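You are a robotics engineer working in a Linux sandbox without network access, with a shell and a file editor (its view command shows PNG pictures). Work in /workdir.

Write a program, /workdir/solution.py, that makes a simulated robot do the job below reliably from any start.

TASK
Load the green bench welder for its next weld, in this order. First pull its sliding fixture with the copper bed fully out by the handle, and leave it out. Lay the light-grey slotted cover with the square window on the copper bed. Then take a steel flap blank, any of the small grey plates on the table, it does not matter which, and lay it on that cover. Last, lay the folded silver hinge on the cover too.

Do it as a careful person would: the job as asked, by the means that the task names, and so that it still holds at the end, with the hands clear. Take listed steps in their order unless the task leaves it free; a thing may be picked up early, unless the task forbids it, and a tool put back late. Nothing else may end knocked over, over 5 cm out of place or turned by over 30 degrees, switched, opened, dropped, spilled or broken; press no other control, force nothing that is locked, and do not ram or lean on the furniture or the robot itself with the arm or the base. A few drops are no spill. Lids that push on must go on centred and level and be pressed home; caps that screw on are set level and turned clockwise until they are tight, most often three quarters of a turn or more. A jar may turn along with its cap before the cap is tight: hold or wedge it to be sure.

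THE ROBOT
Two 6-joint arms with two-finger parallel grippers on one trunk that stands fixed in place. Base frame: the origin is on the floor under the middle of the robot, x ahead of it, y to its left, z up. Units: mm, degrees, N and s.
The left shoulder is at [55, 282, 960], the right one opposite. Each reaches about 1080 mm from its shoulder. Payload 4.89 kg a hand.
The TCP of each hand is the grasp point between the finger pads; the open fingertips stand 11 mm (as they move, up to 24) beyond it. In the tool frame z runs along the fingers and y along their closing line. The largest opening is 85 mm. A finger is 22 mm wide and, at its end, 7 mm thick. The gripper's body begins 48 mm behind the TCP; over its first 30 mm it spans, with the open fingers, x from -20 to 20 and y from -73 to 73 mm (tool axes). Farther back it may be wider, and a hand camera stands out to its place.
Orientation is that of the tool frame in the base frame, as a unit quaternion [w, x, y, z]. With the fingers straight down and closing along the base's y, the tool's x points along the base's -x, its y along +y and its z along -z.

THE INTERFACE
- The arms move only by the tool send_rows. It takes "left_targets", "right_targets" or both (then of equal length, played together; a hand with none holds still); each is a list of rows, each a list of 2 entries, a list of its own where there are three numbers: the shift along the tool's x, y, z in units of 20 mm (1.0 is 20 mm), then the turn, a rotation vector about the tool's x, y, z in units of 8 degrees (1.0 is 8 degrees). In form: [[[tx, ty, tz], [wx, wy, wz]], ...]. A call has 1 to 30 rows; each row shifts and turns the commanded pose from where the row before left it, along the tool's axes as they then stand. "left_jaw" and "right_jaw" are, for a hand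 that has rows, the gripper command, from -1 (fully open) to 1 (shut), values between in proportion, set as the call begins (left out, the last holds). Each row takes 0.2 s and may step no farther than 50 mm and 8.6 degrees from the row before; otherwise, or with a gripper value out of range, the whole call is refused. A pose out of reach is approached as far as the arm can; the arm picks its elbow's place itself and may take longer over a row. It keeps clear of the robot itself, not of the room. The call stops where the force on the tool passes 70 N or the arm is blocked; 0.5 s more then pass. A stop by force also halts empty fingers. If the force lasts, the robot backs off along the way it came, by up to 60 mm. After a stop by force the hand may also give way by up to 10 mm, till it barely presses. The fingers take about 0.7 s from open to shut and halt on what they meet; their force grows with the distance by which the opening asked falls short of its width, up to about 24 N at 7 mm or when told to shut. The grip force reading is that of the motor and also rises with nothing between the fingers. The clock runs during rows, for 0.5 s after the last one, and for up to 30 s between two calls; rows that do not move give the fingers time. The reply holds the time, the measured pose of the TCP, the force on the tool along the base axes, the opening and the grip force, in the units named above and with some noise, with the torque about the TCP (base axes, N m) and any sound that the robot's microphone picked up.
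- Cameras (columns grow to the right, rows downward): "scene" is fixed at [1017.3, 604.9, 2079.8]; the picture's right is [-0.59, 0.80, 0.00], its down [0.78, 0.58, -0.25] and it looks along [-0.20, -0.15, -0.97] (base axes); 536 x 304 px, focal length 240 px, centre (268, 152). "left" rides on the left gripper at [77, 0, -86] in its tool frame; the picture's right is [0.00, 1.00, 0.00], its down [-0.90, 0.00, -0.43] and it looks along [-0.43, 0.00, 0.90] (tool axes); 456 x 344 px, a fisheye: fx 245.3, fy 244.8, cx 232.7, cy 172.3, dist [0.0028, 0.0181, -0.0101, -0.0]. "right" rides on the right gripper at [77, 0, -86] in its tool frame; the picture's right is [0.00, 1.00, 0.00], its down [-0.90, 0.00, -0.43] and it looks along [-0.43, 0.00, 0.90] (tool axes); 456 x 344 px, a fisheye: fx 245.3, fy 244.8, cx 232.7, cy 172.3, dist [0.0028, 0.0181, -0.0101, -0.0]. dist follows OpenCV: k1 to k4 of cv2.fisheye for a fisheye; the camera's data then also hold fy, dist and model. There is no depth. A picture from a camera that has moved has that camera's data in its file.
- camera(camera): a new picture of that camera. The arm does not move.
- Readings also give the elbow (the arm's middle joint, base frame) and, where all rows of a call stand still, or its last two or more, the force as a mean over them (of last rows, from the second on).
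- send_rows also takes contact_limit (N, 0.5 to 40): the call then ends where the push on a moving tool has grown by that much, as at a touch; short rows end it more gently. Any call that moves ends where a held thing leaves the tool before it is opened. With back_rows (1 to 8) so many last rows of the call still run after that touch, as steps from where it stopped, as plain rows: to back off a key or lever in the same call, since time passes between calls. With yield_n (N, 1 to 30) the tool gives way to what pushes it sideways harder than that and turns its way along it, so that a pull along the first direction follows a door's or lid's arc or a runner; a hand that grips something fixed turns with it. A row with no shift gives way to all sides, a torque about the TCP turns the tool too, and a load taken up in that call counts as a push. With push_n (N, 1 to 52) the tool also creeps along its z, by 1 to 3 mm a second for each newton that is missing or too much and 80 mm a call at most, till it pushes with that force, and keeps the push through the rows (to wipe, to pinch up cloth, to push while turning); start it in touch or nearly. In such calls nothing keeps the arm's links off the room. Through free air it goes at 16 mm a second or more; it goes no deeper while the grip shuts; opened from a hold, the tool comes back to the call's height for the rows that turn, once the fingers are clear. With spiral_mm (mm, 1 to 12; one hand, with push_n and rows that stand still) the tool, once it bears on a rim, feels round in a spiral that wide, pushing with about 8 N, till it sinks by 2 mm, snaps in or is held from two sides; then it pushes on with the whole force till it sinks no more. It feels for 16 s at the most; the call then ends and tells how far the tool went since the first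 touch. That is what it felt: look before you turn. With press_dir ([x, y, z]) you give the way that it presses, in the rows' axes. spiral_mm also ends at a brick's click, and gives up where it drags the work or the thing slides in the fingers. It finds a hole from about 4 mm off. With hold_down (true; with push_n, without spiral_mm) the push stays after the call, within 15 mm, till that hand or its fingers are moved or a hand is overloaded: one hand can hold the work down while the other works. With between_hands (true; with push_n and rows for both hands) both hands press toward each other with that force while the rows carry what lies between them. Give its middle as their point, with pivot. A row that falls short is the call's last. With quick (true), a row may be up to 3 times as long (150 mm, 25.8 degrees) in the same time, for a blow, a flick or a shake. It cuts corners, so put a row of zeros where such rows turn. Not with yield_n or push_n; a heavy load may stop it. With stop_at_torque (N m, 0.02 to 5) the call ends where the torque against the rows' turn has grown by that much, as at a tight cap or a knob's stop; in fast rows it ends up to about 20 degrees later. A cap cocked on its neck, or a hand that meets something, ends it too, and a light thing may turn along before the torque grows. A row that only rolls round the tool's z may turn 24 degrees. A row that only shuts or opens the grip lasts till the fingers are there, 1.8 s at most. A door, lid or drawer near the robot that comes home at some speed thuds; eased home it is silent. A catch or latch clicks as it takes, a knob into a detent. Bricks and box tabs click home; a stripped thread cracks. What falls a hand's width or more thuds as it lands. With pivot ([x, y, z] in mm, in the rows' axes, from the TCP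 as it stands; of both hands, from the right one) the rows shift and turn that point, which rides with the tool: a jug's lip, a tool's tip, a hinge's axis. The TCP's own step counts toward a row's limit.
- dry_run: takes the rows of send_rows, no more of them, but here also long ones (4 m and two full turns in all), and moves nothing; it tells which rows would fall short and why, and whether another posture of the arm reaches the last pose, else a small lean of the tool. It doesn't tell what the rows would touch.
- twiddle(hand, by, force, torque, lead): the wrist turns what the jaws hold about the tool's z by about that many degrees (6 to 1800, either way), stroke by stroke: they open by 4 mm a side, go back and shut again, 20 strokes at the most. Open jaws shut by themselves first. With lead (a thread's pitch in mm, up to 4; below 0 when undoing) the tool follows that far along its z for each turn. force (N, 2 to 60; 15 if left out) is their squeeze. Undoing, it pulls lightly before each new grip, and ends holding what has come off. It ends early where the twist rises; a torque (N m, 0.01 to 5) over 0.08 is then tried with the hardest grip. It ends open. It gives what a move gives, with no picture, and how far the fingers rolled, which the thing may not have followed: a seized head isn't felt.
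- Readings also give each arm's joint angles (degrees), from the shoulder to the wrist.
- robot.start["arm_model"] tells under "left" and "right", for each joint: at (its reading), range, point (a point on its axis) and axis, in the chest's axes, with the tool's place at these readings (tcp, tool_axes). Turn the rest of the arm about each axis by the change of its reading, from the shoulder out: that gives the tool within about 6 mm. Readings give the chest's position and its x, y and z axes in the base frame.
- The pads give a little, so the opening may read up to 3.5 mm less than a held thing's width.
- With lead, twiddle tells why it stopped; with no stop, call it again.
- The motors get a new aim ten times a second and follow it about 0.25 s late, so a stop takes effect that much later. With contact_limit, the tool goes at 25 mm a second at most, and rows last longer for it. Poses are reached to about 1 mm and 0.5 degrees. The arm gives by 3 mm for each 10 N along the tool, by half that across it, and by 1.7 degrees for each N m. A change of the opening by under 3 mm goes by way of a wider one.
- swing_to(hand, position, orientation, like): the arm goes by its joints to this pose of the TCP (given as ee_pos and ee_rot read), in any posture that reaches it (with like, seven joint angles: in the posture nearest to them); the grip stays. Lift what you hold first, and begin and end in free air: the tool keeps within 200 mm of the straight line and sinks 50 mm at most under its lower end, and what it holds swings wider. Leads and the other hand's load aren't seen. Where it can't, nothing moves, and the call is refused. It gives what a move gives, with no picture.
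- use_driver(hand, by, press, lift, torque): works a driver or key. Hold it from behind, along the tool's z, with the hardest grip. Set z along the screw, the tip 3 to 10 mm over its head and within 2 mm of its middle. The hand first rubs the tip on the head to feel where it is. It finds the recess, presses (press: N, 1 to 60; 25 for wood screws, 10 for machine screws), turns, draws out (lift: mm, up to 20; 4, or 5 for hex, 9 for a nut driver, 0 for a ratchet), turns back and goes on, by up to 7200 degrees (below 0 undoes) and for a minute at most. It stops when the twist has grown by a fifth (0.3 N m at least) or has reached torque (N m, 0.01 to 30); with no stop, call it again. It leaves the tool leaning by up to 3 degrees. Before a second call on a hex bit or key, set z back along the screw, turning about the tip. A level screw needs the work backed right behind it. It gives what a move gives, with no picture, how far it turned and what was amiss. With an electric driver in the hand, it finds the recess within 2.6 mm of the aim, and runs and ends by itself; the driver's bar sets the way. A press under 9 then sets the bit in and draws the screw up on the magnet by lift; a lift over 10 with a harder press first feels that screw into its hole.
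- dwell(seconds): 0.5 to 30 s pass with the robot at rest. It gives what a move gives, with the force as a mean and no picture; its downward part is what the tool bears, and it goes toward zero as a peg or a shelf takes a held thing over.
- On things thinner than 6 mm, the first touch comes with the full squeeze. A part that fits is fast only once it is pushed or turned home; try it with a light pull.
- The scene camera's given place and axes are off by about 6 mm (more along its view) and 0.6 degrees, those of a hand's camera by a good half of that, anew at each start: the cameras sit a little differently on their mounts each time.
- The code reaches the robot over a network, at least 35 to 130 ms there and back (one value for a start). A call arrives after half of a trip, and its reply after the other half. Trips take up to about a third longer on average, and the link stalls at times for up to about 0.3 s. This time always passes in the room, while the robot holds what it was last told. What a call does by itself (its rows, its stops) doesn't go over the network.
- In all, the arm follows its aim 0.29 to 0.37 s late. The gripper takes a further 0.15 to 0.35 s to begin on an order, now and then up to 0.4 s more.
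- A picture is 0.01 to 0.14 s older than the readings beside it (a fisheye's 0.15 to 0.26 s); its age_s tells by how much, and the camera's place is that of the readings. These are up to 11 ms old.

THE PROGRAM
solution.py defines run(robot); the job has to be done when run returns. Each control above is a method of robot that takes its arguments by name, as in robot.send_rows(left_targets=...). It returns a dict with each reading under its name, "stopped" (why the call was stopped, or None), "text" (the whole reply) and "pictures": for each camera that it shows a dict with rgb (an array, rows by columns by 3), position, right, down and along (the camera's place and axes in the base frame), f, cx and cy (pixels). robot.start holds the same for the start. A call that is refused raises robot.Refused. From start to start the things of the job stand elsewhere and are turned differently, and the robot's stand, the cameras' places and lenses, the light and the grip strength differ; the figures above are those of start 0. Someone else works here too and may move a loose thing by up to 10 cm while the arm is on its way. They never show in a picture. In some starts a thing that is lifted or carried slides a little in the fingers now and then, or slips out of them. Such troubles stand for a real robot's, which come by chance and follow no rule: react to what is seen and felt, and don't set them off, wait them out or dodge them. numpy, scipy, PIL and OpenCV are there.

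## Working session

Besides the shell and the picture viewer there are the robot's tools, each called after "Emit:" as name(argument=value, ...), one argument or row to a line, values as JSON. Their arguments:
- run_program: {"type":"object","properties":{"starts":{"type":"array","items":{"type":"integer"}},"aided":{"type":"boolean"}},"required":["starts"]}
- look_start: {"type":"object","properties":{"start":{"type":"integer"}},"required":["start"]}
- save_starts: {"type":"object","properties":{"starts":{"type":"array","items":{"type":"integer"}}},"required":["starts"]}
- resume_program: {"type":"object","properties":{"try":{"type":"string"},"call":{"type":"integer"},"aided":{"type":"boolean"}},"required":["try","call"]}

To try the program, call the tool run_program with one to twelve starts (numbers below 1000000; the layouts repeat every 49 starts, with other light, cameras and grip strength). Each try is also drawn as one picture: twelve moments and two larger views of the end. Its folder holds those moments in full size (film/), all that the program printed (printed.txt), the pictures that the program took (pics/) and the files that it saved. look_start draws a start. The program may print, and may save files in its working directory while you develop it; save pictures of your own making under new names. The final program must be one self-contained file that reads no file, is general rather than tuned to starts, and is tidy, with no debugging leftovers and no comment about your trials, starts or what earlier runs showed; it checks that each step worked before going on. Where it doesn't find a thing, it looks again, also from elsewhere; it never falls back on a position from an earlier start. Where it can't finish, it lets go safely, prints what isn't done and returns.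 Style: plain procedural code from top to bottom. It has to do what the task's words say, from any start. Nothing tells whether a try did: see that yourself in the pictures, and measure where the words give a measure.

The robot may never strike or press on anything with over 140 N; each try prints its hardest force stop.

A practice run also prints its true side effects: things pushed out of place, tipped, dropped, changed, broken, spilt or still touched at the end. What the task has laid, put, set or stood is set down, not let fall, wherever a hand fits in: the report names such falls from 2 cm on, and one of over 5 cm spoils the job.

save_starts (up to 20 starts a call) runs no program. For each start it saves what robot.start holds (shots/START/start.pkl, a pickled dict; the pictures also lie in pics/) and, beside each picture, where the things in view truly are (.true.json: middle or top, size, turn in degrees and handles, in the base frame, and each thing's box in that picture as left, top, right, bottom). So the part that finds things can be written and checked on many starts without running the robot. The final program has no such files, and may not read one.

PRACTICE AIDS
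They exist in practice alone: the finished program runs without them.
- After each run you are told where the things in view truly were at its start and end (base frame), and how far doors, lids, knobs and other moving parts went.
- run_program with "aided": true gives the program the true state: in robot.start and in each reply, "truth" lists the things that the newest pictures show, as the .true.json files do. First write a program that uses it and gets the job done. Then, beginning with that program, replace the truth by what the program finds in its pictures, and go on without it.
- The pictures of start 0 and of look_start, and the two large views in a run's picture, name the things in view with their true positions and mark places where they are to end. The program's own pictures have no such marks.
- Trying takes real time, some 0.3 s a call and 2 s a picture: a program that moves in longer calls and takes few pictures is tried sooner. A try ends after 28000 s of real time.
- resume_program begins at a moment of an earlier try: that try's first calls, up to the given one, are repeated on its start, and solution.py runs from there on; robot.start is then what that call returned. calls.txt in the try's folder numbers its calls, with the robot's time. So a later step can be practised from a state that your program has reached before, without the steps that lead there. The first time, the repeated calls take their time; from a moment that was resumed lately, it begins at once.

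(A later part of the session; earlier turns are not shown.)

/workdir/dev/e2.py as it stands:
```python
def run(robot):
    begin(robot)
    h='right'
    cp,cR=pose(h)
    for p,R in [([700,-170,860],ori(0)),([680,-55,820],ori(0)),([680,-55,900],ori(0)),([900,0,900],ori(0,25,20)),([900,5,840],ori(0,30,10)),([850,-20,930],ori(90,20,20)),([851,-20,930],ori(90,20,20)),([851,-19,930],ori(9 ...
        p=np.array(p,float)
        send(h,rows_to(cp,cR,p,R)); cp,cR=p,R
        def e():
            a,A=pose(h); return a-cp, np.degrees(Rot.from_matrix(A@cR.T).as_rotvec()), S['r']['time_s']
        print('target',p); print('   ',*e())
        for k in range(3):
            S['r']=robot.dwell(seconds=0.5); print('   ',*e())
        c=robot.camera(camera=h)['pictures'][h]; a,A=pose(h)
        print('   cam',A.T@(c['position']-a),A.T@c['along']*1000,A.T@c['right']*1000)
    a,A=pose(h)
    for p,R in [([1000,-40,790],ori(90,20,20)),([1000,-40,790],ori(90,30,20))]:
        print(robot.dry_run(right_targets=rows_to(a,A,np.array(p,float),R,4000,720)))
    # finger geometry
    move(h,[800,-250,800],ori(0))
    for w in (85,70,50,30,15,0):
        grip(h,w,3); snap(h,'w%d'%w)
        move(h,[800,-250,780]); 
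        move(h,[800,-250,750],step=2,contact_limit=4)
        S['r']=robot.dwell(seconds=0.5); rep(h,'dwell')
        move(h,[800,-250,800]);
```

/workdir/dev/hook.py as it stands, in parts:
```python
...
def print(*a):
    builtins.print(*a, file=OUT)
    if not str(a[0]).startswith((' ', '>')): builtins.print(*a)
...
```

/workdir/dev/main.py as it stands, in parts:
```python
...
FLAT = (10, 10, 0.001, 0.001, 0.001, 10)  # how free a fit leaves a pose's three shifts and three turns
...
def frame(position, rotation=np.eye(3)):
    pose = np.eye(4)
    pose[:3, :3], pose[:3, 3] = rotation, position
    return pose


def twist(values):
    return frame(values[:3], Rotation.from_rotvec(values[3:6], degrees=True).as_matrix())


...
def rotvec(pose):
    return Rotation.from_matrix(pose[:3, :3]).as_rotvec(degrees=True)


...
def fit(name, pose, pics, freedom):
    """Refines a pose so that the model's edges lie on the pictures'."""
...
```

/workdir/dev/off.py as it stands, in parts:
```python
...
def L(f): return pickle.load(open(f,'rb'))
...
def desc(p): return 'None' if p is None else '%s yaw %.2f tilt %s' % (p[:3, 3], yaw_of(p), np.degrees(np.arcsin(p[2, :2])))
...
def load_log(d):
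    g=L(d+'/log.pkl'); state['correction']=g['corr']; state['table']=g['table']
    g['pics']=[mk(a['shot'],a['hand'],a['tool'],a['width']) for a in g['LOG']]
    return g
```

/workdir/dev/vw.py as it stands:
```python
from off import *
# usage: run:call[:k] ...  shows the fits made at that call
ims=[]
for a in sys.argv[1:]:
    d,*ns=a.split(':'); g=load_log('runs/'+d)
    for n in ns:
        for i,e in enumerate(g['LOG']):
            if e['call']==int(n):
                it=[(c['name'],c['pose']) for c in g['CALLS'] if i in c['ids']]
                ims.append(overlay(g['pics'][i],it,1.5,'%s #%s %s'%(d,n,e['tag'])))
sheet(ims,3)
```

Emit:
run_program(
  starts=[1,2,4,7,8,9],
  aided=true,
)

```text
start 1: the program ran to its end; ended at 353 s after 179 calls; force stops 0; side effects: none; picture: runs/012_start1/film.png
truly, at the start (base frame, mm): welding shuttle middle [1057.0, -90.0, 778.0], slid to 0.0 (shut 0.0, open 105.0); slotted vent cover middle [742.0, 393.0, 754.0], turned 169.0 degrees; welding nest top [1060.0, -90.0, 786.0], turned -90.0 degrees; steel flap blank middle [720.0, -270.0, 751.0], turned 0.0 degrees; butt hinge middle [640.0, 19.0, 753.0], turned -135.0 degrees; steel flap blank middle [1165.0, 815.0, 758.0], turned -33.0 degrees; steel flap blank middle [1123.0, 707.0, 760.0], turned -71.0 degrees; steel flap blank middle [1141.0, 726.0, 761.0], turned -66.0 degrees; steel flap blank middle [1142.0, 641.0, 757.0], turned -112.0 degrees; steel flap blank middle [1146.0, 647.0, 757.0], turned -106.0 degrees; steel flap blank middle [1154.0, 664.0, 759.0], turned -107.0 degrees; steel flap blank middle [1162.0, 680.0, 759.0], turned -90.0 degrees; steel flap blank middle [1173.0, 693.0, 758.0], turned -90.0 degrees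; steel flap blank middle [1180.0, 708.0, 758.0], turned -109.0 degrees; steel flap blank middle [1180.0, 722.0, 759.0], turned -109.0 degrees; steel flap blank middle [1190.0, 735.0, 759.0], turned -115.0 degrees
truly, at the end (base frame, mm): welding shuttle middle [952.0, -90.0, 778.0], slid to 105.0 (shut 0.0, open 105.0); slotted vent cover middle [955.0, -89.0, 790.0], turned -180.0 degrees; welding nest top [955.0, -90.0, 786.0], turned -90.0 degrees; steel flap blank middle [969.0, -135.0, 795.0], turned 0.0 degrees; steel flap blank middle [1165.0, 815.0, 758.0], turned -33.0 degrees; steel flap blank middle [1123.0, 707.0, 760.0], turned -71.0 degrees; steel flap blank middle [1141.0, 726.0, 761.0], turned -66.0 degrees; steel flap blank middle [1142.0, 641.0, 757.0], turned -112.0 degrees; steel flap blank middle [1146.0, 647.0, 757.0], turned -106.0 degrees; steel flap blank middle [1154.0, 664.0, 759.0], turned -107.0 degrees; steel flap blank middle [1162.0, 680.0, 759.0], turned -90.0 degrees; steel flap blank middle [1173.0, 693.0, 758.0], turned -90.0 degrees; steel flap blank middle [1180.0, 708.0, 758.0], turned -109.0 degrees; steel flap blank middle [1180.0, 722.0, 759.0], turned -109.0 degrees; steel flap blank middle [1190.0, 735.0, 759.0], turned -115.0 degrees; steel flap blank middle [1196.0, 741.0, 759.0], turned -112.0 degrees
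truly, parts that move: welding shuttle slides from 0 (shut) to 105 (open) mm: 0 at the start, 0 to 105 on the way, 105 at the end
Not done: confirm that everything still lies right
end 179 calls 353.2 s

start 2: the program ran to its end; ended at 312 s after 173 calls; force stops 0; side effects: none; picture: runs/012_start2/film.png
truly, at the start (base frame, mm): welding shuttle middle [1057.0, -90.0, 778.0], slid to 0.0 (shut 0.0, open 105.0); slotted vent cover middle [719.0, 289.0, 754.0], turned 85.0 degrees; welding nest top [1060.0, -90.0, 786.0], turned -90.0 degrees; steel flap blank middle [720.0, -270.0, 751.0], turned 0.0 degrees; butt hinge middle [716.0, 13.0, 753.0], turned 12.0 degrees; steel flap blank middle [1002.0, 834.0, 755.0], turned -73.0 degrees; steel flap blank middle [1035.0, 853.0, 755.0], turned -57.0 degrees; steel flap blank middle [1066.0, 869.0, 756.0], turned -64.0 degrees; steel flap blank middle [1165.0, 815.0, 758.0], turned -33.0 degrees; steel flap blank middle [1123.0, 707.0, 760.0], turned -71.0 degrees; steel flap blank middle [1141.0, 726.0, 761.0], turned -66.0 degrees; steel flap blank middle [1142.0, 641.0, 757.0], turned -112.0 degrees; steel flap blank middle [1146.0, 647.0, 757.0], turned -106.0 degrees; steel flap blank middle [1154.0, 664.0, 759.0], turned -107.0 degrees; steel flap blank middle [1162.0, 680.0, 759.0], turned -90.0 degrees; steel flap blank middle [1173.0, 693.0, 758.0], turned -90.0 degrees
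truly, at the end (base frame, mm): welding shuttle middle [952.0, -90.0, 778.0], slid to 105.0 (shut 0.0, open 105.0); slotted vent cover middle [955.0, -90.0, 790.0], turned -180.0 degrees; welding nest top [955.0, -90.0, 786.0], turned -90.0 degrees; steel flap blank middle [973.0, -133.0, 795.0], turned 0.0 degrees; steel flap blank middle [1165.0, 815.0, 758.0], turned -33.0 degrees; steel flap blank middle [1141.0, 726.0, 761.0], turned -66.0 degrees; steel flap blank middle [1142.0, 641.0, 757.0], turned -112.0 degrees; steel flap blank middle [1146.0, 647.0, 757.0], turned -106.0 degrees; steel flap blank middle [1154.0, 664.0, 759.0], turned -107.0 degrees; steel flap blank middle [1162.0, 680.0, 759.0], turned -90.0 degrees; steel flap blank middle [1173.0, 693.0, 758.0], turned -90.0 degrees; steel flap blank middle [1180.0, 708.0, 758.0], turned -109.0 degrees; steel flap blank middle [1180.0, 722.0, 759.0], turned -109.0 degrees; steel flap blank middle [1196.0, 741.0, 759.0], turned -112.0 degrees; steel flap blank middle [1065.0, 667.0, 765.0], turned -43.0 degrees; steel flap blank middle [1002.0, 838.0, 761.0], turned -44.0 degrees
truly, parts that move: welding shuttle slides from 0 (shut) to 105 (open) mm: 0 at the start, 0 to 105 on the way, 105 at the end
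Trying again: the fixture is not where it was expected
Trying again: the fixture is not where it was expected
The welder is loaded.
end 173 calls 312.3 s

start 4: the program ran to its end; ended at 403 s after 228 calls; force stops 0; side effects: none; picture: runs/012_start4/film.png
truly, at the start (base frame, mm): welding shuttle middle [1057.0, -90.0, 778.0], slid to 0.0 (shut 0.0, open 105.0); slotted vent cover middle [809.0, 358.0, 754.0], turned -140.0 degrees; welding nest top [1060.0, -90.0, 786.0], turned -90.0 degrees; steel flap blank middle [720.0, -270.0, 751.0], turned 0.0 degrees; butt hinge middle [762.0, 11.0, 753.0], turned -115.0 degrees; steel flap blank middle [1066.0, 869.0, 756.0], turned -64.0 degrees; steel flap blank middle [1165.0, 815.0, 758.0], turned -33.0 degrees; steel flap blank middle [1123.0, 707.0, 760.0], turned -71.0 degrees; steel flap blank middle [1141.0, 726.0, 761.0], turned -66.0 degrees; steel flap blank middle [1142.0, 641.0, 757.0], turned -112.0 degrees; steel flap blank middle [1146.0, 647.0, 757.0], turned -106.0 degrees; steel flap blank middle [1154.0, 664.0, 759.0], turned -107.0 degrees; steel flap blank middle [1162.0, 680.0, 759.0], turned -90.0 degrees; steel flap blank middle [1173.0, 693.0, 758.0], turned -90.0 degrees; steel flap blank middle [1180.0, 708.0, 758.0], turned -109.0 degrees; steel flap blank middle [1180.0, 722.0, 759.0], turned -109.0 degrees
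truly, at the end (base frame, mm): welding shuttle middle [953.0, -90.0, 778.0], slid to 104.6 (shut 0.0, open 105.0); slotted vent cover middle [956.0, -92.0, 790.0], turned -180.0 degrees; welding nest top [955.0, -90.0, 786.0], turned -90.0 degrees; steel flap blank middle [967.0, -134.0, 795.0], turned 0.0 degrees; steel flap blank middle [1165.0, 815.0, 758.0], turned -33.0 degrees; steel flap blank middle [1141.0, 726.0, 761.0], turned -66.0 degrees; steel flap blank middle [1142.0, 641.0, 757.0], turned -112.0 degrees; steel flap blank middle [1146.0, 647.0, 757.0], turned -106.0 degrees; steel flap blank middle [1154.0, 664.0, 759.0], turned -107.0 degrees; steel flap blank middle [1162.0, 680.0, 759.0], turned -90.0 degrees; steel flap blank middle [1173.0, 693.0, 758.0], turned -90.0 degrees; steel flap blank middle [1180.0, 708.0, 758.0], turned -109.0 degrees; steel flap blank middle [1180.0, 722.0, 759.0], turned -109.0 degrees; steel flap blank middle [1196.0, 741.0, 759.0], turned -112.0 degrees; steel flap blank middle [1065.0, 667.0, 765.0], turned -43.0 degrees; steel flap blank middle [1002.0, 838.0, 761.0], turned -44.0 degrees
truly, parts that move: welding shuttle slides from 0 (shut) to 105 (open) mm: 0 at the start, 0 to 105 on the way, 104.6 at the end
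Trying again: the fingers missed the flap
Trying again: the fingers missed the flap
Trying again: stopped in row 15 (right hand): the held thing left the tool; the commanded pose is now the measured one
Not done: confirm that everything still lies right
end 228 calls 402.6 s

start 7: the program ran to its end; ended at 329 s after 185 calls; force stops 0; side effects: none; picture: runs/012_start7/film.png
truly, at the start (base frame, mm): welding shuttle middle [1007.0, -40.0, 778.0], slid to 0.0 (shut 0.0, open 105.0); slotted vent cover middle [618.0, 260.0, 754.0], turned 33.0 degrees; welding nest top [1010.0, -40.0, 786.0], turned -90.0 degrees; steel flap blank middle [670.0, -220.0, 751.0], turned 0.0 degrees; butt hinge middle [620.0, -74.0, 753.0], turned 2.0 degrees; steel flap blank middle [952.0, 884.0, 755.0], turned -73.0 degrees; steel flap blank middle [1016.0, 919.0, 756.0], turned -64.0 degrees; steel flap blank middle [1115.0, 865.0, 758.0], turned -33.0 degrees; steel flap blank middle [1073.0, 757.0, 760.0], turned -71.0 degrees; steel flap blank middle [1091.0, 776.0, 761.0], turned -66.0 degrees; steel flap blank middle [1092.0, 691.0, 757.0], turned -112.0 degrees; steel flap blank middle [1096.0, 697.0, 757.0], turned -106.0 degrees; steel flap blank middle [1104.0, 714.0, 759.0], turned -107.0 degrees; steel flap blank middle [1112.0, 730.0, 759.0], turned -90.0 degrees; steel flap blank middle [1123.0, 743.0, 758.0], turned -90.0 degrees; steel flap blank middle [1130.0, 758.0, 758.0], turned -109.0 degrees
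truly, at the end (base frame, mm): welding shuttle middle [902.0, -40.0, 778.0], slid to 105.0 (shut 0.0, open 105.0); slotted vent cover middle [905.0, -40.0, 790.0], turned 180.0 degrees; welding nest top [905.0, -40.0, 786.0], turned -90.0 degrees; steel flap blank middle [921.0, -85.0, 795.0], turned -1.0 degrees; butt hinge middle [868.0, -85.0, 797.0], turned 0.0 degrees; steel flap blank middle [1115.0, 865.0, 758.0], turned -33.0 degrees; steel flap blank middle [1073.0, 757.0, 760.0], turned -71.0 degrees; steel flap blank middle [1091.0, 776.0, 761.0], turned -66.0 degrees; steel flap blank middle [1092.0, 691.0, 757.0], turned -112.0 degrees; steel flap blank middle [1096.0, 697.0, 757.0], turned -106.0 degrees; steel flap blank middle [1104.0, 714.0, 759.0], turned -107.0 degrees; steel flap blank middle [1112.0, 730.0, 759.0], turned -90.0 degrees; steel flap blank middle [1123.0, 743.0, 758.0], turned -90.0 degrees; steel flap blank middle [1130.0, 758.0, 758.0], turned -109.0 degrees; steel flap blank middle [1130.0, 772.0, 759.0], turned -109.0 degrees; steel flap blank middle [1141.0, 785.0, 759.0], turned -115.0 degrees
truly, parts that move: welding shuttle slides from 0 (shut) to 105 (open) mm: 0 at the start, 0 to 105 on the way, 105 at the end
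Trying again: the fingers missed the flap
Trying again: the fingers missed the flap
The welder is loaded.
end 185 calls 328.6 s

start 8: the program ran to its end; ended at 362 s after 185 calls; force stops 0; side effects: none; picture: runs/012_start8/film.png
truly, at the start (base frame, mm): welding shuttle middle [1057.0, 10.0, 778.0], slid to 0.0 (shut 0.0, open 105.0); slotted vent cover middle [721.0, 159.0, 754.0], turned -87.0 degrees; welding nest top [1060.0, 10.0, 786.0], turned -90.0 degrees; steel flap blank middle [720.0, -170.0, 751.0], turned 0.0 degrees; butt hinge middle [691.0, -28.0, 753.0], turned 75.0 degrees; steel flap blank middle [1066.0, 969.0, 756.0], turned -64.0 degrees; steel flap blank middle [1165.0, 915.0, 758.0], turned -33.0 degrees; steel flap blank middle [1123.0, 807.0, 760.0], turned -71.0 degrees; steel flap blank middle [1142.0, 826.0, 761.0], turned -66.0 degrees; steel flap blank middle [1142.0, 741.0, 757.0], turned -112.0 degrees; steel flap blank middle [1146.0, 747.0, 757.0], turned -106.0 degrees; steel flap blank middle [1154.0, 764.0, 759.0], turned -107.0 degrees; steel flap blank middle [1162.0, 780.0, 759.0], turned -90.0 degrees; steel flap blank middle [1173.0, 793.0, 758.0], turned -90.0 degrees; steel flap blank middle [1180.0, 808.0, 758.0], turned -109.0 degrees; steel flap blank middle [1180.0, 822.0, 759.0], turned -109.0 degrees
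truly, at the end (base frame, mm): welding shuttle middle [952.0, 10.0, 778.0], slid to 105.0 (shut 0.0, open 105.0); slotted vent cover middle [956.0, 11.0, 790.0], turned -180.0 degrees; welding nest top [955.0, 10.0, 786.0], turned -90.0 degrees; steel flap blank middle [948.0, -45.0, 795.0], turned 1.0 degrees; butt hinge middle [920.0, 49.0, 797.0], turned -179.0 degrees; steel flap blank middle [1165.0, 915.0, 758.0], turned -33.0 degrees; steel flap blank middle [1123.0, 807.0, 760.0], turned -71.0 degrees; steel flap blank middle [1142.0, 826.0, 761.0], turned -66.0 degrees; steel flap blank middle [1146.0, 747.0, 757.0], turned -106.0 degrees; steel flap blank middle [1154.0, 764.0, 759.0], turned -107.0 degrees; steel flap blank middle [1162.0, 780.0, 759.0], turned -90.0 degrees; steel flap blank middle [1173.0, 793.0, 758.0], turned -90.0 degrees; steel flap blank middle [1180.0, 808.0, 758.0], turned -109.0 degrees; steel flap blank middle [1180.0, 822.0, 759.0], turned -109.0 degrees; steel flap blank middle [1196.0, 841.0, 759.0], turned -112.0 degrees; steel flap blank middle [1065.0, 767.0, 765.0], turned -43.0 degrees
truly, parts that move: welding shuttle slides from 0 (shut) to 105 (open) mm: 0 at the start, 0 to 105 on the way, 105 at the end
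Trying again: stopped in row 17 (right hand): the held thing left the tool; the commanded pose is now the measured one
Not done: confirm that everything still lies right
end 185 calls 362.1 s

start 9: the program ran to its end; ended at 484 s after 314 calls; force stops 0; side effects: none; picture: runs/012_start9/film.png
truly, at the start (base frame, mm): welding shuttle middle [1057.0, -40.0, 778.0], slid to 0.0 (shut 0.0, open 105.0); slotted vent cover middle [647.0, 403.0, 754.0], turned 166.0 degrees; welding nest top [1060.0, -40.0, 786.0], turned -90.0 degrees; steel flap blank middle [720.0, -220.0, 751.0], turned 0.0 degrees; butt hinge middle [784.0, -92.0, 753.0], turned 149.0 degrees; steel flap blank middle [1002.0, 884.0, 755.0], turned -73.0 degrees; steel flap blank middle [1066.0, 919.0, 756.0], turned -64.0 degrees; steel flap blank middle [1165.0, 865.0, 758.0], turned -33.0 degrees; steel flap blank middle [1141.0, 776.0, 761.0], turned -66.0 degrees; steel flap blank middle [1142.0, 691.0, 757.0], turned -112.0 degrees; steel flap blank middle [1146.0, 697.0, 757.0], turned -106.0 degrees; steel flap blank middle [1154.0, 714.0, 759.0], turned -107.0 degrees; steel flap blank middle [1162.0, 730.0, 759.0], turned -90.0 degrees; steel flap blank middle [1173.0, 743.0, 758.0], turned -90.0 degrees; steel flap blank middle [1180.0, 758.0, 758.0], turned -109.0 degrees; steel flap blank middle [1180.0, 772.0, 759.0], turned -109.0 degrees
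truly, at the end (base frame, mm): welding shuttle middle [955.0, -40.0, 778.0], slid to 102.7 (shut 0.0, open 105.0); slotted vent cover middle [954.0, -40.0, 793.0], turned -180.0 degrees; welding nest top [957.0, -40.0, 786.0], turned -90.0 degrees; steel flap blank middle [720.0, -220.0, 751.0], turned 0.0 degrees; butt hinge middle [784.0, -92.0, 753.0], turned 149.0 degrees; steel flap blank middle [1165.0, 865.0, 758.0], turned -33.0 degrees; steel flap blank middle [1141.0, 776.0, 761.0], turned -66.0 degrees; steel flap blank middle [1146.0, 697.0, 757.0], turned -106.0 degrees; steel flap blank middle [1154.0, 714.0, 759.0], turned -107.0 degrees; steel flap blank middle [1162.0, 730.0, 759.0], turned -90.0 degrees; steel flap blank middle [1173.0, 743.0, 758.0], turned -90.0 degrees; steel flap blank middle [1180.0, 772.0, 759.0], turned -109.0 degrees; steel flap blank middle [1196.0, 791.0, 759.0], turned -112.0 degrees; steel flap blank middle [1065.0, 717.0, 765.0], turned -43.0 degrees; steel flap blank middle [1044.0, 914.0, 765.0], turned -67.0 degrees; steel flap blank middle [1066.0, 923.0, 764.0], turned -58.0 degrees
truly, parts that move: welding shuttle slides from 0 (shut) to 105 (open) mm: 0 at the start, 0 to 105 on the way, 102.7 at the end
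Not done: lay the cover on the copper bed; lay a flap blank on the cover; lay the hinge on the cover; confirm that everything still lies right
end 314 calls 484.1 s
```

```bash
cd /workdir && grep -v '^> view_fix\|plan ' runs/012_start9/trace.txt | cut -c1-170 | sed -n 5,75p; echo; for s in 1 4 8; do tail -8 runs/012_start$s/trace.txt | cut -c1-170; done; head -22 runs/012_start2/trace.txt | cut -c1-170
```

```text
> calibrate:right #32 t=51
  mount right True [-1.63  3.72  2.71] [-0.23  0.2   0.16] 749.70 cpu 3.9
  fit fixture #46 [1060.55  -40.48  785.7 ] yaw -0.00 tilt [0. 0.] OK match 0.66 TRUE [1060.0, -40.0, 786.0] -90.0 
  fit fixture #50 [1059.53  -40.37  786.68] yaw 0.04 tilt [0.01 0.01] OK match 0.93 TRUE [1060.0, -40.0, 786.0] -90.0 
  fit cover #50 [646.7  403.17 749.7 ] yaw 165.61 tilt [0. 0.] OK match 0.87 TRUE [647.0, 403.0, 754.0] 166.0 0
  fit flap #50 [ 719.67 -220.02  749.7 ] yaw 0.18 tilt [ 0. -0.] OK match 0.60 TRUE [720.0, -220.0, 751.0] 0.0 0
  fit hinge #50 [784.08 -92.06 749.7 ] yaw 149.41 tilt [-0. -0.] OK match 0.63 TRUE [784.0, -92.0, 753.0] 149.0 0
> pull_fixture: #50 t=82
   #54 right stop: None p [943.1, -40.5, 787.9] F [0.7, -0.5, 0.5] w 10.1 g 36.8
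   #56 right stop: TOUCH p [838.3, -40.4, 787.7] F [2.1, -0.2, 0.8] w 9.9 g 36.5
   #57 right stop: None p [838.1, -40.4, 786.9] F [-0.2, 0.4, 0.9] w 28.3 g 0.0
  fit fixture #62 [954.73 -40.24 786.37] yaw 0.10 tilt [-0.05  0.09] OK match 0.94 TRUE [955.0, -40.0, 786.0] -90.0 
> load:cover #62 t=125
> take:right,cover #62 t=125
  fit cover #64 [647.16 403.06 749.7 ] yaw 165.68 tilt [ 0. -0.] OK match 0.88 TRUE [647.0, 403.0, 754.0] 166.0 0
  fit cover #66 [647.   403.05 749.7 ] yaw 165.67 tilt [-0. -0.] OK match 0.83 TRUE [647.0, 403.0, 754.0] 166.0 0
   #70 right stop: TOUCH p [607.6, 422.7, 775.5] F [-0.9, 0.0, 0.1] w 35.9 g 0.1
   #72 right stop: None p [607.7, 422.6, 777.2] F [-0.1, -0.2, 0.2] w 18.4 g 37.1
  fit cover #74 [646.33 402.46 767.3 ] yaw 165.66 tilt [-0.01  0.26] OK match 0.69 TRUE [647.0, 403.0, 771.0] 166.0 0
> carry:right,cover #74 t=142
> lay:right,cover #75 t=150
  fit cover #79 [955.76 -39.47 796.95] yaw -179.75 tilt [-0.57  0.52] OK match 0.66 TRUE [956.0, -39.0, 800.0] -180.0 1
  fit cover #83 [955.12 -40.37 797.42] yaw -179.72 tilt [-0.72  0.35] OK match 0.67 TRUE [955.0, -40.0, 801.0] -180.0 1
   #84 right stop: TOUCH p [912.6, -30.9, 814.7] F [0.2, -0.4, -1.5] w 18.4 g 36.3
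   #85 right stop: None p [912.7, -30.8, 814.9] F [-0.3, -0.2, -0.1] w 37.8 g 0.2
  fit cover #90 [955.94 -39.94 788.54] yaw -179.28 tilt [-2.88 -0.22] OK match 0.86 TRUE [956.0, -40.0, 792.0] -180.0 3
> load:cover #90 t=171
> take:right,cover #90 t=171
  fit cover #92 [956.28 -39.94 788.56] yaw -179.42 tilt [-2.88 -0.22] OK match 0.82 TRUE [956.0, -40.0, 792.0] -180.0 3
  fit cover #94 [955.94 -40.01 788.54] yaw -179.38 tilt [-2.88 -0.22] OK match 0.79 TRUE [956.0, -40.0, 792.0] -180.0 3
   #96 right stop: TOUCH p [911.9, -31.1, 810.0] F [0.1, -0.1, 0.3] w 36.6 g 0.0
   #98 right stop: None p [912.2, -31.5, 813.1] F [0.9, -1.2, 2.3] w 18.8 g 36.8
  fit cover #100 [955.28 -40.79 802.94] yaw -179.63 tilt [-0.29 -0.19] OK match 0.66 TRUE [956.0, -40.0, 806.0] -180.0 1
> carry:right,cover #100 t=185
> lay:right,cover #101 t=187
  fit cover #105 [955.71 -39.18 792.53] yaw -179.59 tilt [ 1.95 -0.98] OK match 0.62 TRUE [956.0, -40.0, 797.0] 180.0 2
  fit cover #109 [953.75 -42.01 796.13] yaw 179.51 tilt [2.49 0.37] OK match 0.65 TRUE [954.0, -41.0, 799.0] 180.0 2
  fit cover #113 [955.16 -39.2  794.02] yaw -179.54 tilt [ 1.94 -0.39] OK match 0.64 TRUE [955.0, -39.0, 798.0] -180.0 2
  fit cover #115 [954.11 -41.53 795.64] yaw 179.57 tilt [2.45 0.08] OK match 0.64 TRUE [955.0, -40.0, 799.0] 180.0 2
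   #116 right stop: TOUCH p [912.1, -32.2, 816.8] F [0.0, -0.9, 0.4] w 18.8 g 36.1
   #117 right stop: None p [912.1, -32.2, 816.9] F [-0.4, 0.6, 0.0] w 38.1 g 0.1
  fit cover #122 [954.43 -41.64 788.61] yaw 179.97 tilt [ 2.47 -0.2 ] OK match 0.87 TRUE [955.0, -41.0, 793.0] 180.0 3
> load:cover #122 t=215
> take:right,cover #122 t=215
  fit cover #124 [954.66 -41.85 788.6 ] yaw 179.77 tilt [ 2.47 -0.19] OK match 0.81 TRUE [955.0, -41.0, 793.0] 180.0 3
  fit cover #126 [954.4  -41.93 788.61] yaw 179.87 tilt [ 2.47 -0.19] OK match 0.74 TRUE [955.0, -41.0, 793.0] 180.0 3
   #128 right stop: TOUCH p [912.7, -31.7, 812.4] F [0.9, 0.2, 0.4] w 36.0 g 0.1
   #130 right stop: None p [912.4, -31.8, 814.5] F [-0.9, -0.9, -0.5] w 18.4 g 37.0
  fit cover #132 [955.76 -40.23 804.06] yaw -179.54 tilt [ 2.48 -0.82] OK match 0.62 TRUE [955.0, -41.0, 808.0] 180.0 3
> carry:right,cover #132 t=229
> lay:right,cover #133 t=231
  fit cover #137 [954.22 -40.1  797.36] yaw 179.68 tilt [ 0.43 -0.14] OK match 0.66 TRUE [954.0, -40.0, 801.0] 180.0 0
  fit cover #141 [954.72 -40.92 796.21] yaw -179.69 tilt [0.13 0.18] OK match 0.65 TRUE [955.0, -40.0, 800.0] -180.0 1
  fit cover #145 [955.17 -40.65 795.97] yaw -179.68 tilt [0.47 0.02] OK match 0.65 TRUE [955.0, -40.0, 800.0] -180.0 0
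  fit cover #149 [955.3  -40.44 795.51] yaw -179.74 tilt [0.26 0.22] OK match 0.66 TRUE [955.0, -40.0, 799.0] -180.0 1
   #150 right stop: TOUCH p [911.9, -30.4, 814.9] F [0.0, 1.2, -0.5] w 18.4 g 37.2
   #151 right stop: None p [911.9, -30.4, 815.0] F [0.7, -0.9, 0.4] w 38.0 g 0.1
  fit cover #156 [954.33 -39.99 788.7 ] yaw -179.77 tilt [ 2.77 -0.15] OK match 0.88 TRUE [955.0, -40.0, 793.0] -180.0 3
> load:cover #156 t=261
> take:right,cover #156 t=261
  fit cover #158 [954.68 -40.4  788.68] yaw -179.75 tilt [ 2.77 -0.15] OK match 0.83 TRUE [955.0, -40.0, 793.0] -180.0 3
  fit cover #160 [954.73 -39.85 788.68] yaw -179.67 tilt [ 2.77 -0.15] OK match 0.77 TRUE [955.0, -40.0, 793.0] -180.0 3
   #163 right stop: TOUCH p [912.9, -30.5, 812.5] F [0.0, -0.1, 1.2] w 36.2 g 0.1
   #165 right stop: None p [912.7, -30.6, 814.1] F [0.4, 0.9, 0.9] w 18.3 g 36.1
  fit cover #167 [954.84 -38.98 803.84] yaw -179.33 tilt [ 2.6  -0.91] OK match 0.60 TRUE [954.0, -40.0, 808.0] -180.0 3
> carry:right,cover #167 t=276
> lay:right,cover #168 t=278
  fit cover #172 [953.56 -41.05 797.17] yaw 179.92 tilt [-0.04 -0.22] OK match 0.65 TRUE [954.0, -41.0, 801.0] 180.0 0
  fit cover #176 [954.58 -39.59 796.99] yaw 179.94 tilt [-0.23 -0.33] OK match 0.64 TRUE [955.0, -39.0, 800.0] 180.0 1
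  fit cover #180 [954.2  -41.56 796.32] yaw 179.65 tilt [ 0.18 -0.17] OK match 0.64 TRUE [955.0, -41.0, 799.0] 180.0 0
  fit cover #182 [954.83 -40.38 795.9 ] yaw -179.86 tilt [-0.02  0.13] OK match 0.64 TRUE [955.0, -39.0, 799.0] -180.0 0

> view_fixture: #169 t=330
  fit fixture #173 [964.64 -89.8  786.63] yaw 0.02 tilt [-0.72  0.01] OK match 0.63 TRUE [955.0, -90.0, 786.0] -90.0 
  fit cover #173 [953.89 -89.46 786.4 ] yaw -179.90 tilt [-0.16 -0.07] NO match 0.26 TRUE [955.0, -89.0, 790.0] -180.0 0
> still_in_order: #173 t=338
> view_fixture: #173 t=338
  fit fixture #177 [954.71 -89.76 786.71] yaw -0.03 tilt [0.8  0.04] OK match 0.70 TRUE [955.0, -90.0, 786.0] -90.0 
  fit cover #177 [954.08 -89.28 786.2 ] yaw -179.88 tilt [-0.13  0.05] NO match 0.26 TRUE [955.0, -89.0, 790.0] -180.0 0
Not done: confirm that everything still lies right
> view_fixture: #218 t=381
  fit fixture #222 [955.38 -90.62 787.02] yaw -0.13 tilt [ 0.89 -0.19] OK match 0.62 TRUE [955.0, -90.0, 786.0] -90.0 
  fit cover #222 [955.28 -91.72 786.38] yaw -179.72 tilt [-0.24 -0.04] NO match 0.27 TRUE [956.0, -92.0, 790.0] -180.0 0
> still_in_order: #222 t=389
> view_fixture: #222 t=389
  fit fixture #226 [955.18 -90.46 786.92] yaw -0.12 tilt [ 1.06 -0.14] OK match 0.65 TRUE [955.0, -90.0, 786.0] -90.0 
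  fit cover #226 [955.24 -91.51 786.34] yaw -179.72 tilt [-0.49 -0.03] NO match 0.26 TRUE [956.0, -92.0, 790.0] -180.0 0
Not done: confirm that everything still lies right
> view_fixture: #175 t=339
  fit fixture #179 [942.09  11.17 786.52] yaw 0.88 tilt [ 0.03 -0.62] OK match 0.64 TRUE [955.0, 10.0, 786.0] -90.0 
  fit cover #179 [955.44  10.37 786.11] yaw -179.41 tilt [-0.35 -0.16] NO match 0.21 TRUE [956.0, 11.0, 790.0] -180.0 0
> still_in_order: #179 t=347
> view_fixture: #179 t=347
  fit fixture #183 [942.04  10.3  786.17] yaw 1.39 tilt [ 0.64 -0.18] OK match 0.63 TRUE [955.0, 10.0, 786.0] -90.0 
  fit cover #183 [955.57  10.34 786.04] yaw -179.46 tilt [-0.19 -0.05] NO match 0.21 TRUE [956.0, 11.0, 790.0] -180.0 0
Not done: confirm that everything still lies right
> survey:left #0 t=0
> calibrate:left #9 t=13
  mount left True [ 0.77 -2.25 -1.85] [-0.24 -0.06 -0.11] 750.58 cpu 2.8
> survey:right #23 t=32
> calibrate:right #32 t=50
  mount right True [-2.93  1.46 -3.13] [ 0.14  0.05 -0.3 ] 749.72 cpu 5.2
  fit fixture #46 [1058.82  -90.81  785.72] yaw -0.20 tilt [0. 0.] OK match 0.57 TRUE [1060.0, -90.0, 786.0] -90.0 
> view_fixture: #46 t=69
  fit fixture #50 [1059.39  -90.19  786.07] yaw -0.01 tilt [ 0.17 -0.12] OK match 0.91 TRUE [1060.0, -90.0, 786.0] -90.0 
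  fit cover #50 [719.07 288.67 749.72] yaw 85.33 tilt [-0.  0.] OK match 0.72 TRUE [719.0, 289.0, 754.0] 85.0 0
  fit flap #50 [ 719.73 -269.95  749.72] yaw 0.21 tilt [-0.  0.] OK match 0.55 TRUE [720.0, -270.0, 751.0] 0.0 0
  fit hinge #50 [716.08  13.51 749.72] yaw 11.11 tilt [ 0. -0.] OK match 0.74 TRUE [716.0, 13.0, 753.0] 12.0 0
> pull_fixture: #50 t=82
   #56 right stop: None p [942.1, -89.8, 788.7] F [2.5, -1.2, 2.1] w 9.7 g 43.0
   #58 right stop: TOUCH p [837.5, -89.8, 788.7] F [2.1, -0.4, -2.0] w 9.7 g 42.5
   #59 right stop: None p [837.2, -89.0, 790.8] F [-0.3, 0.4, 0.3] w 28.4 g 0.1
> view_fixture: #60 t=119
  fit fixture #64 [954.38 -90.22 785.51] yaw 0.05 tilt [ 0.13 -0.11] OK match 0.92 TRUE [955.0, -90.0, 786.0] -90.0 
> load:cover #64 t=127
  plan cover ['right'] None
> set_aside:cover #64 t=127
  plan cover ['right', 'left'] ('left', 'grip', array([ 43.  , -18.  ,  24.09]), array([ 0.,  0., -1.]), 'goal', '[719.46 209.89 749.72] yaw 179.99 tilt [0. 0.]')
```

```bash
cd /workdir && cat > dev/t22.py <<'EOF'
from off import *
g=load_log('runs/'+sys.argv[1])
for c in g['CALLS']:
    if c['name']=='cover' and len(c['ids'])==2:
        pics=[g['pics'][i] for i in c['ids']]; e=g['LOG'][c['ids'][0]]
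        f=fit('fixture',frame(e['truth']['fixture']['top']),pics,FLAT)
        print(e['call'],e['truth']['fixture']['top'],f[:2,3],'cover',e['truth']['cover']['centre'],desc(c['pose']))
EOF
python3 dev/t22.py 012_start9; python3 dev/vw.py 012_start9:88:90:94:120:122:126
```

```text
88 [955.0, -40.0, 786.0] [954.71 -40.33] cover [956.0, -40.0, 792.0] [955.94 -39.94 788.54] yaw -179.28 tilt [-2.88 -0.22]
120 [957.0, -40.0, 786.0] [957.  -40.1] cover [955.0, -41.0, 793.0] [954.43 -41.64 788.61] yaw 179.97 tilt [ 2.47 -0.2 ]
154 [957.0, -40.0, 786.0] [957.06 -40.35] cover [955.0, -40.0, 793.0] [954.33 -39.99 788.7 ] yaw -179.77 tilt [ 2.77 -0.15]
187 [957.0, -40.0, 786.0] [956.97 -40.33] cover [955.0, -40.0, 793.0] [954.63 -39.7  788.8 ] yaw -179.32 tilt [ 2.68 -0.2 ]
214 [957.0, -40.0, 786.0] [956.94 -40.42] cover [955.0, -40.0, 793.0] [954.15 -39.88 788.74] yaw -179.74 tilt [ 2.5  -0.15]
248 [957.0, -40.0, 786.0] [957.   -40.32] cover [955.0, -40.0, 793.0] [953.98 -40.29 788.84] yaw -179.66 tilt [ 2.65 -0.17]
284 [957.0, -40.0, 786.0] [957.15 -40.39] cover [955.0, -39.0, 793.0] [954.66 -39.54 789.  ] yaw -179.43 tilt [ 2.63 -0.07]
310 [957.0, -40.0, 786.0] [957.19 -40.23] cover [954.0, -40.0, 793.0] [953.76 -39.64 788.8 ] yaw -179.55 tilt [ 2.4  -0.11]
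```

View /workdir/dev/a.png

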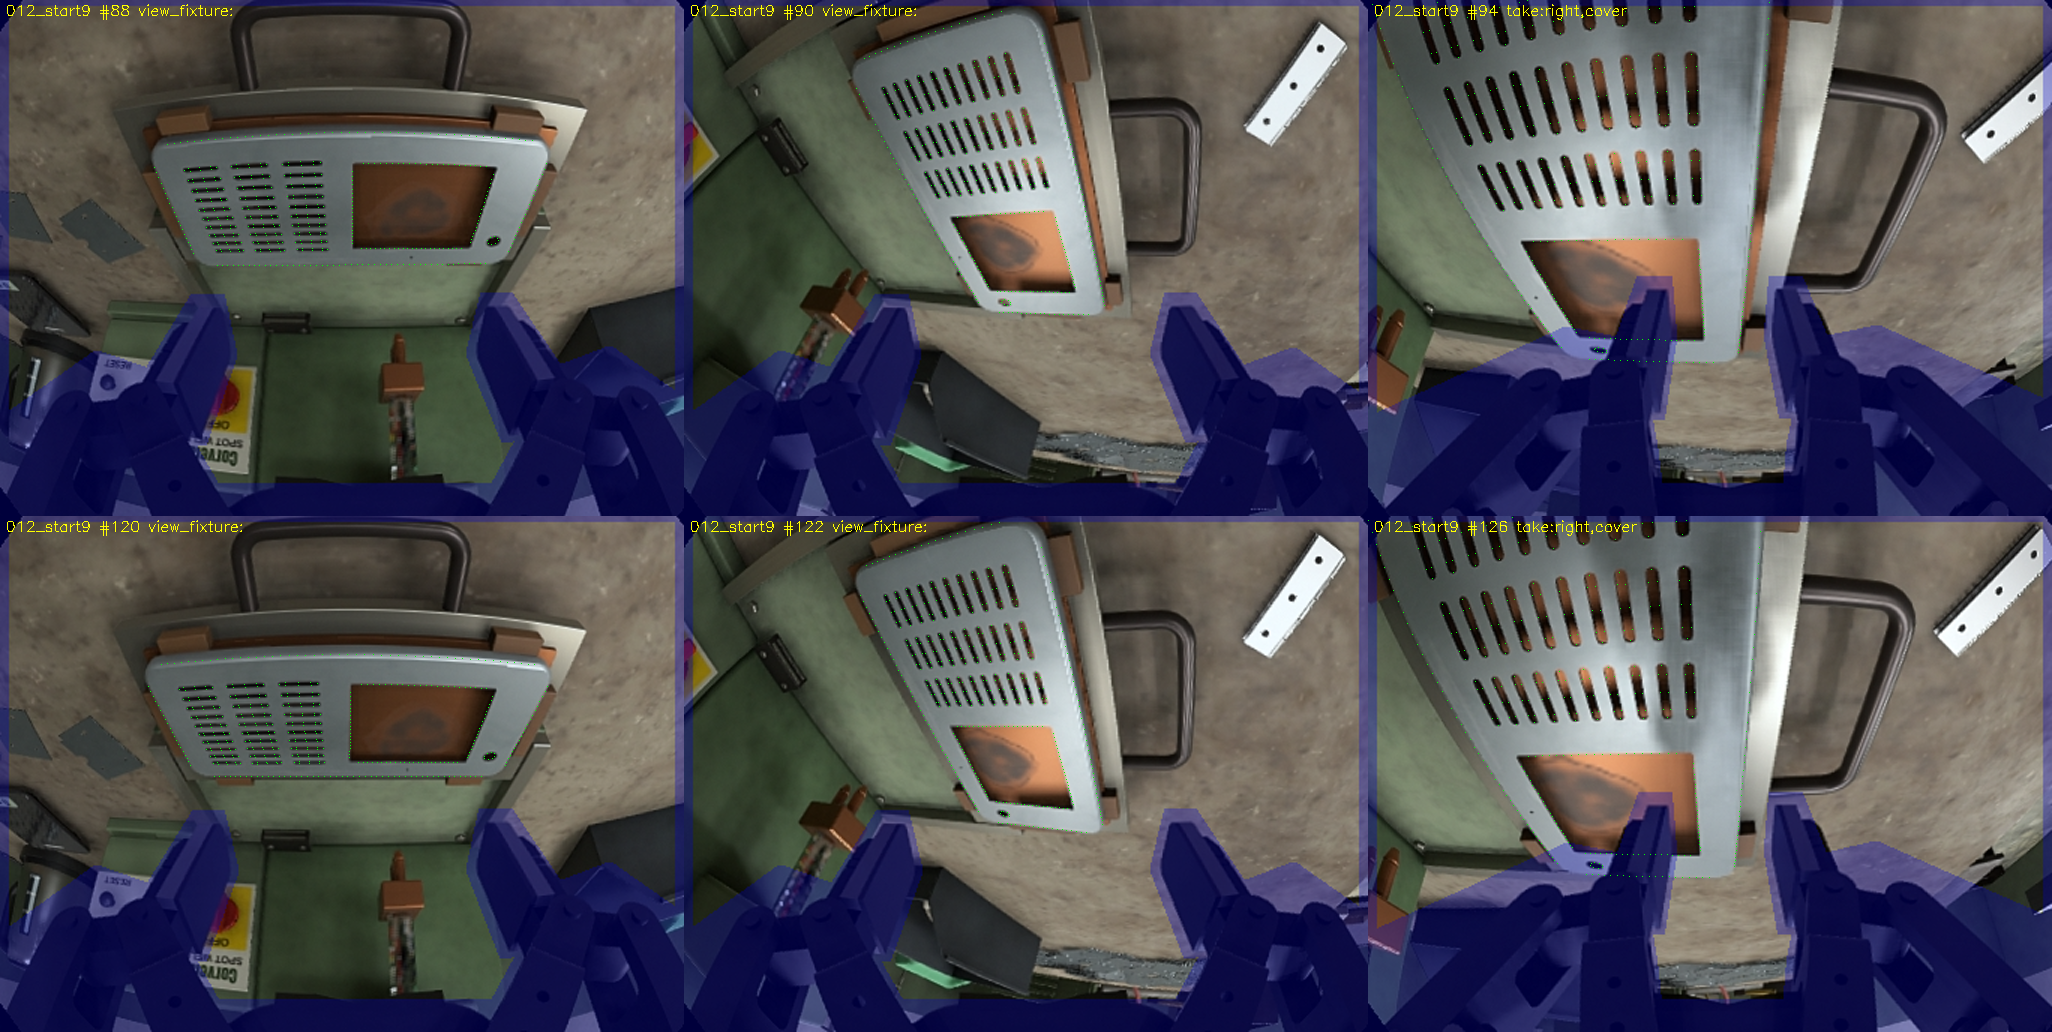

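```bash
cd /workdir && cat > dev/t23.py <<'EOF'
from off import *
import glob
def T(r,h):
    w,x,y,z=r[h+'_ee_rot']; return frame(r[h+'_ee_pos'],Rotation.from_quat([x,y,z,w]).as_matrix())
g=L('runs/%s/log.pkl'%sys.argv[1]); prev=None; lo,hi=map(int,sys.argv[2:4]); cmd=None
for m in g['MOVES']:
    if m['hand']!='right': continue
    cur=T(m['reply'],'right')
    if prev is not None:
        S=np.eye(4)
        for t,w in m['args']['right_targets']: S=S@twist([*np.multiply(t,20),*np.multiply(w,8)])
        cmd=cmd@S
        want=prev@S
        if lo<=m['n']<=hi: print(m['n'],len(m['args']['right_targets']),'step',want[:3,3]-prev[:3,3],rotvec(want@inv(prev)),'moved',cur[:3,3]-prev[:3,3],rotvec(cur@inv(prev)),'meas-cmd',cur[:3,3]-cmd[:3,3],'J',np.subtract(m['reply']['right_joint angles'],pj).round(1))
    if prev is None or m['reply']['stopped']: cmd=cur
    prev=cur; pj=m['reply']['right_joint angles']
EOF
python3 dev/t23.py 012_start9 75 117 | sed 's/  */ /g'
```

```text
75 30 step [ 304.29 -452.98 43.19] [-0.12 -0.46 14.44] moved [ 303.4 -453.5 43.5] [-0.01 -0.92 14.2 ] meas-cmd [-1.05 -0.21 1.71] J [-36.3 -10.3 0. 10.7 -16.5 -12.4 -52. ]
76 2 step [ 0.89 0.52 -14.31] [-0.16 0.44 0.24] moved [ 0.7 0.4 -14.3] [-0.02 0.65 0.06] meas-cmd [-1.18 -0.37 1.72] J [-0.1 1.4 0. -0.9 0. -0.1 0. ]
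77 2 step [ 0.19 0.12 -0.01] [-0.15 -0.21 0.18] moved [-0.1 0.1 0. ] [-0.24 -0.34 0.42] meas-cmd [-1.47 -0.39 1.74] J [ 0.1 -0.1 0. 0.1 0. 0.3 -0.5]
78 2 step [ 0.29 0.02 -0.01] [ 0.09 0.13 -0.24] moved [1.1 0.3 0.2] [ 0. 0. -0.] meas-cmd [-0.66 -0.11 1.95] J [ 0. 0.3 0. -0.6 -0.3 0. 0. ]
80 2 step [-0.94 -0.7 0.02] [ 0.09 0.13 -0.15] moved [-1.6 -1.4 -0.1] [ 0.08 0.34 -0.42] meas-cmd [-1.31 -0.81 1.83] J [-0.1 -0.5 0. 0.9 0.4 -0.1 0.5]
81 2 step [0.66 0.7 0.12] [ 0.01 -0.21 0.27] moved [ 0.7 1.3 -0.2] [ 0. 0. -0.] meas-cmd [-1.26 -0.21 1.51] J [ 0.1 0.4 0. -0.6 -0.3 0. 0. ]
82 2 step [-0.04 -0.6 0.32] [ 0.01 -0.21 0.27] moved [ 0.1 -1.1 0.9] [ 0.1 -0.36 0.5 ] meas-cmd [-1.13 -0.71 2.09] J [-0.1 -0.3 0. 0.6 0.4 -0.1 -0.6]
84 11 step [ -0. 0. -18.] [-0. -0. 0.] moved [ 0.7 0. -8.9] [-0.1 -0.25 0.03] meas-cmd [-0.42 -0.75 11.19] J [0.1 0.4 0. 0.4 1.2 0.2 0. ]
85 3 step [0. 0. 0.] [ 0. -0. -0.] moved [0.1 0.1 0.2] [-0.08 0.43 -0.07] meas-cmd [0.1 0.1 0.2] J [ 0. 0.5 0. -1.1 -1.2 0. 0. ]
86 5 step [ 0. -0. 30.] [ 0. -0. 0.] moved [-0.7 0.2 29.3] [ 0. -0. 0.] meas-cmd [-0.37 0.34 -0.5 ] J [ 0. -1.5 0. -1.4 -2.8 0. 0. ]
87 15 step [-5.72 -9.73 56.72] [ 2.42 -2.44 -90.13] moved [-5.7 -9.1 57.9] [ 2.49 -2.56 -90.12] meas-cmd [0.06 1.05 0.74] J [ 8. -14.2 0. 26.3 34.5 32.9 95.3]
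89 14 step [-11.71 -33.75 -2.79] [-14.77 -7.16 74.11] moved [-11.3 -34.7 -3. ] [-14.56 -7.11 74.41] meas-cmd [0.42 0.12 0.66] J [ -8.7 -4.5 0. 8.4 0.8 -25.5 -81.7]
91 6 step [ 16.55 43.6 -16.23] [ 1.62 11.85 15.3 ] moved [ 16.5 44.1 -16.3] [ 1.71 11.59 15.15] meas-cmd [0.06 0.68 0.43] J [ 0.7 14.4 0. -30.6 -32.4 -7.3 -13.7]
93 3 step [ 0.41 -0.4 -49.91] [-0.1 0.24 0.02] moved [ 0.6 -0.4 -49.8] [ 0. 0.35 -0.09] meas-cmd [0.03 0.76 0.54] J [ 0. 2.5 0. 2.1 4.1 -0.1 -0.1]
95 2 step [ -0.54 -0.1 -10.13] [-0.1 -0.12 0.15] moved [ -0.8 0. -10.1] [-0. -0. -0.] meas-cmd [-0.3 0.89 0.58] J [0. 0.3 0. 0.9 1.2 0. 0. ]
96 10 step [ -0. -0. -17.] [ 0. -0. -0.] moved [ 0.6 -0.4 -12.9] [-0.02 -0.17 0.04] meas-cmd [0.16 0.58 4.68] J [-0.1 0.6 0. 0.8 1.7 0. 0. ]
97 2 step [0. 0. 2.] [-0. -0. 0.] moved [0.1 0.1 2.5] [-0. -0. -0.] meas-cmd [0.1 0.1 0.5] J [ 0. -0.1 0. -0.2 -0.3 0. -0.1]
98 4 step [0. 0. 0.] [-0. -0. -0.] moved [ 0.2 -0.5 0.6] [ 0.08 0.12 -0.14] meas-cmd [ 0.3 -0.4 1.1] J [ 0. 0. 0. -0.1 -0.2 -0.1 0.2]
99 6 step [ 0. -0. 16.] [-0. -0. 0.] moved [-0.6 0.4 14.7] [0.09 0.02 0.26] meas-cmd [-0.27 -0.02 -0.2 ] J [ 0. -0.9 0. -0.4 -1.4 0. -0.2]
101 3 step [0.72 0.97 7.67] [-0.51 2.79 -0.27] moved [1.1 1. 8.5] [-0.68 2.7 -0.23] meas-cmd [ 0.13 -0.02 0.63] J [ 0.1 2.5 0. -7.2 -7.4 0.1 0.2]
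102 2 step [ -0.38 -0.03 -14.83] [ 0.17 0.09 -0.04] moved [ 0.1 0.1 -14.2] [ 0. -0. -0.] meas-cmd [0.6 0.11 1.26] J [0. 0.5 0. 1.2 1.7 0. 0. ]
103 2 step [-0.48 -0.13 -0.63] [ 0.17 0.09 -0.04] moved [-1.4 0.1 -0.7] [ 0. -0. -0.] meas-cmd [-0.31 0.34 1.19] J [ 0. -0.3 0. 0.6 0.3 0. 0. ]
104 2 step [ 0.92 -0.23 0.07] [ 0.17 0.09 -0.04] moved [ 1.1 -0.8 -0.6] [ 0.75 0.19 -0.46] meas-cmd [-0.13 -0.23 0.52] J [-0.2 0.1 0. 0.1 0.3 -0.6 0.4]
106 2 step [-1.01 -0.54 2.17] [-0.58 -0.09 -0.31] moved [-1.1 -0.2 1.9] [-0.59 0.08 0.02] meas-cmd [-0.22 0.11 0.25] J [ 0.1 -0.2 0. -0.1 -0.4 0.5 0.1]
107 2 step [ 0.09 -0.34 0.27] [ 0.01 -0.18 -0.32] moved [ 0. -0.4 0.4] [-0.26 -0.15 -0.45] meas-cmd [-0.31 0.04 0.39] J [ 0.1 -0.4 0. 0.8 0.7 0.3 0.5]
108 2 step [ 0.09 0.06 -0.13] [ 0.27 -0.03 0.12] moved [ 0.1 -0.1 -0.1] [ 0.1 -0.1 0.06] meas-cmd [-0.31 -0.12 0.42] J [0. 0. 0. 0. 0. 0. 0.]
110 2 step [ 0.87 1.25 -1.53] [0.17 0.07 0.59] moved [ 1.6 0.9 -1.5] [0.49 0.23 0.47] meas-cmd [ 0.42 -0.47 0.45] J [-0.1 0.9 0. -1.6 -1. -0.6 -0.6]
111 2 step [-0.73 0.35 -0.03] [-0.32 -0.16 0.12] moved [-1.1 1.2 -0.5] [-0.41 -0.36 0.5 ] meas-cmd [ 0.06 0.38 -0.02] J [ 0.2 -0.3 0. 0.6 0.5 0.4 -0.4]
112 2 step [ 0.37 -0.85 0.47] [ 0.09 0.2 -0.38] moved [ 0. -1. 0.8] [ 0. 0.1 -0.47] meas-cmd [-0.31 0.22 0.32] J [-0.1 -0.2 0. 0.4 0.3 0. 0.5]
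114 2 step [-0.36 -0.8 0.77] [ 0.09 0.1 -0.36] moved [-0.2 -0.8 0.8] [ 0.1 0.04 -0.57] meas-cmd [-0.15 0.23 0.35] J [-0.1 -0.2 0. 0.4 0.2 0. 0.5]
116 11 step [ 0. 0. -18.] [ 0. 0. -0.] moved [ 0.3 -1.1 -5.8] [ 0. -0. -0.] meas-cmd [ 0.18 -0.9 12.55] J [ 0. 0.2 0. 0.4 0.6 0. -0.1]
117 3 step [0. 0. 0.] [ 0. -0. -0.] moved [0. 0. 0.1] [ 0. -0. -0.] meas-cmd [0. 0. 0.1] J [0. 0. 0. 0. 0. 0. 0.]
```

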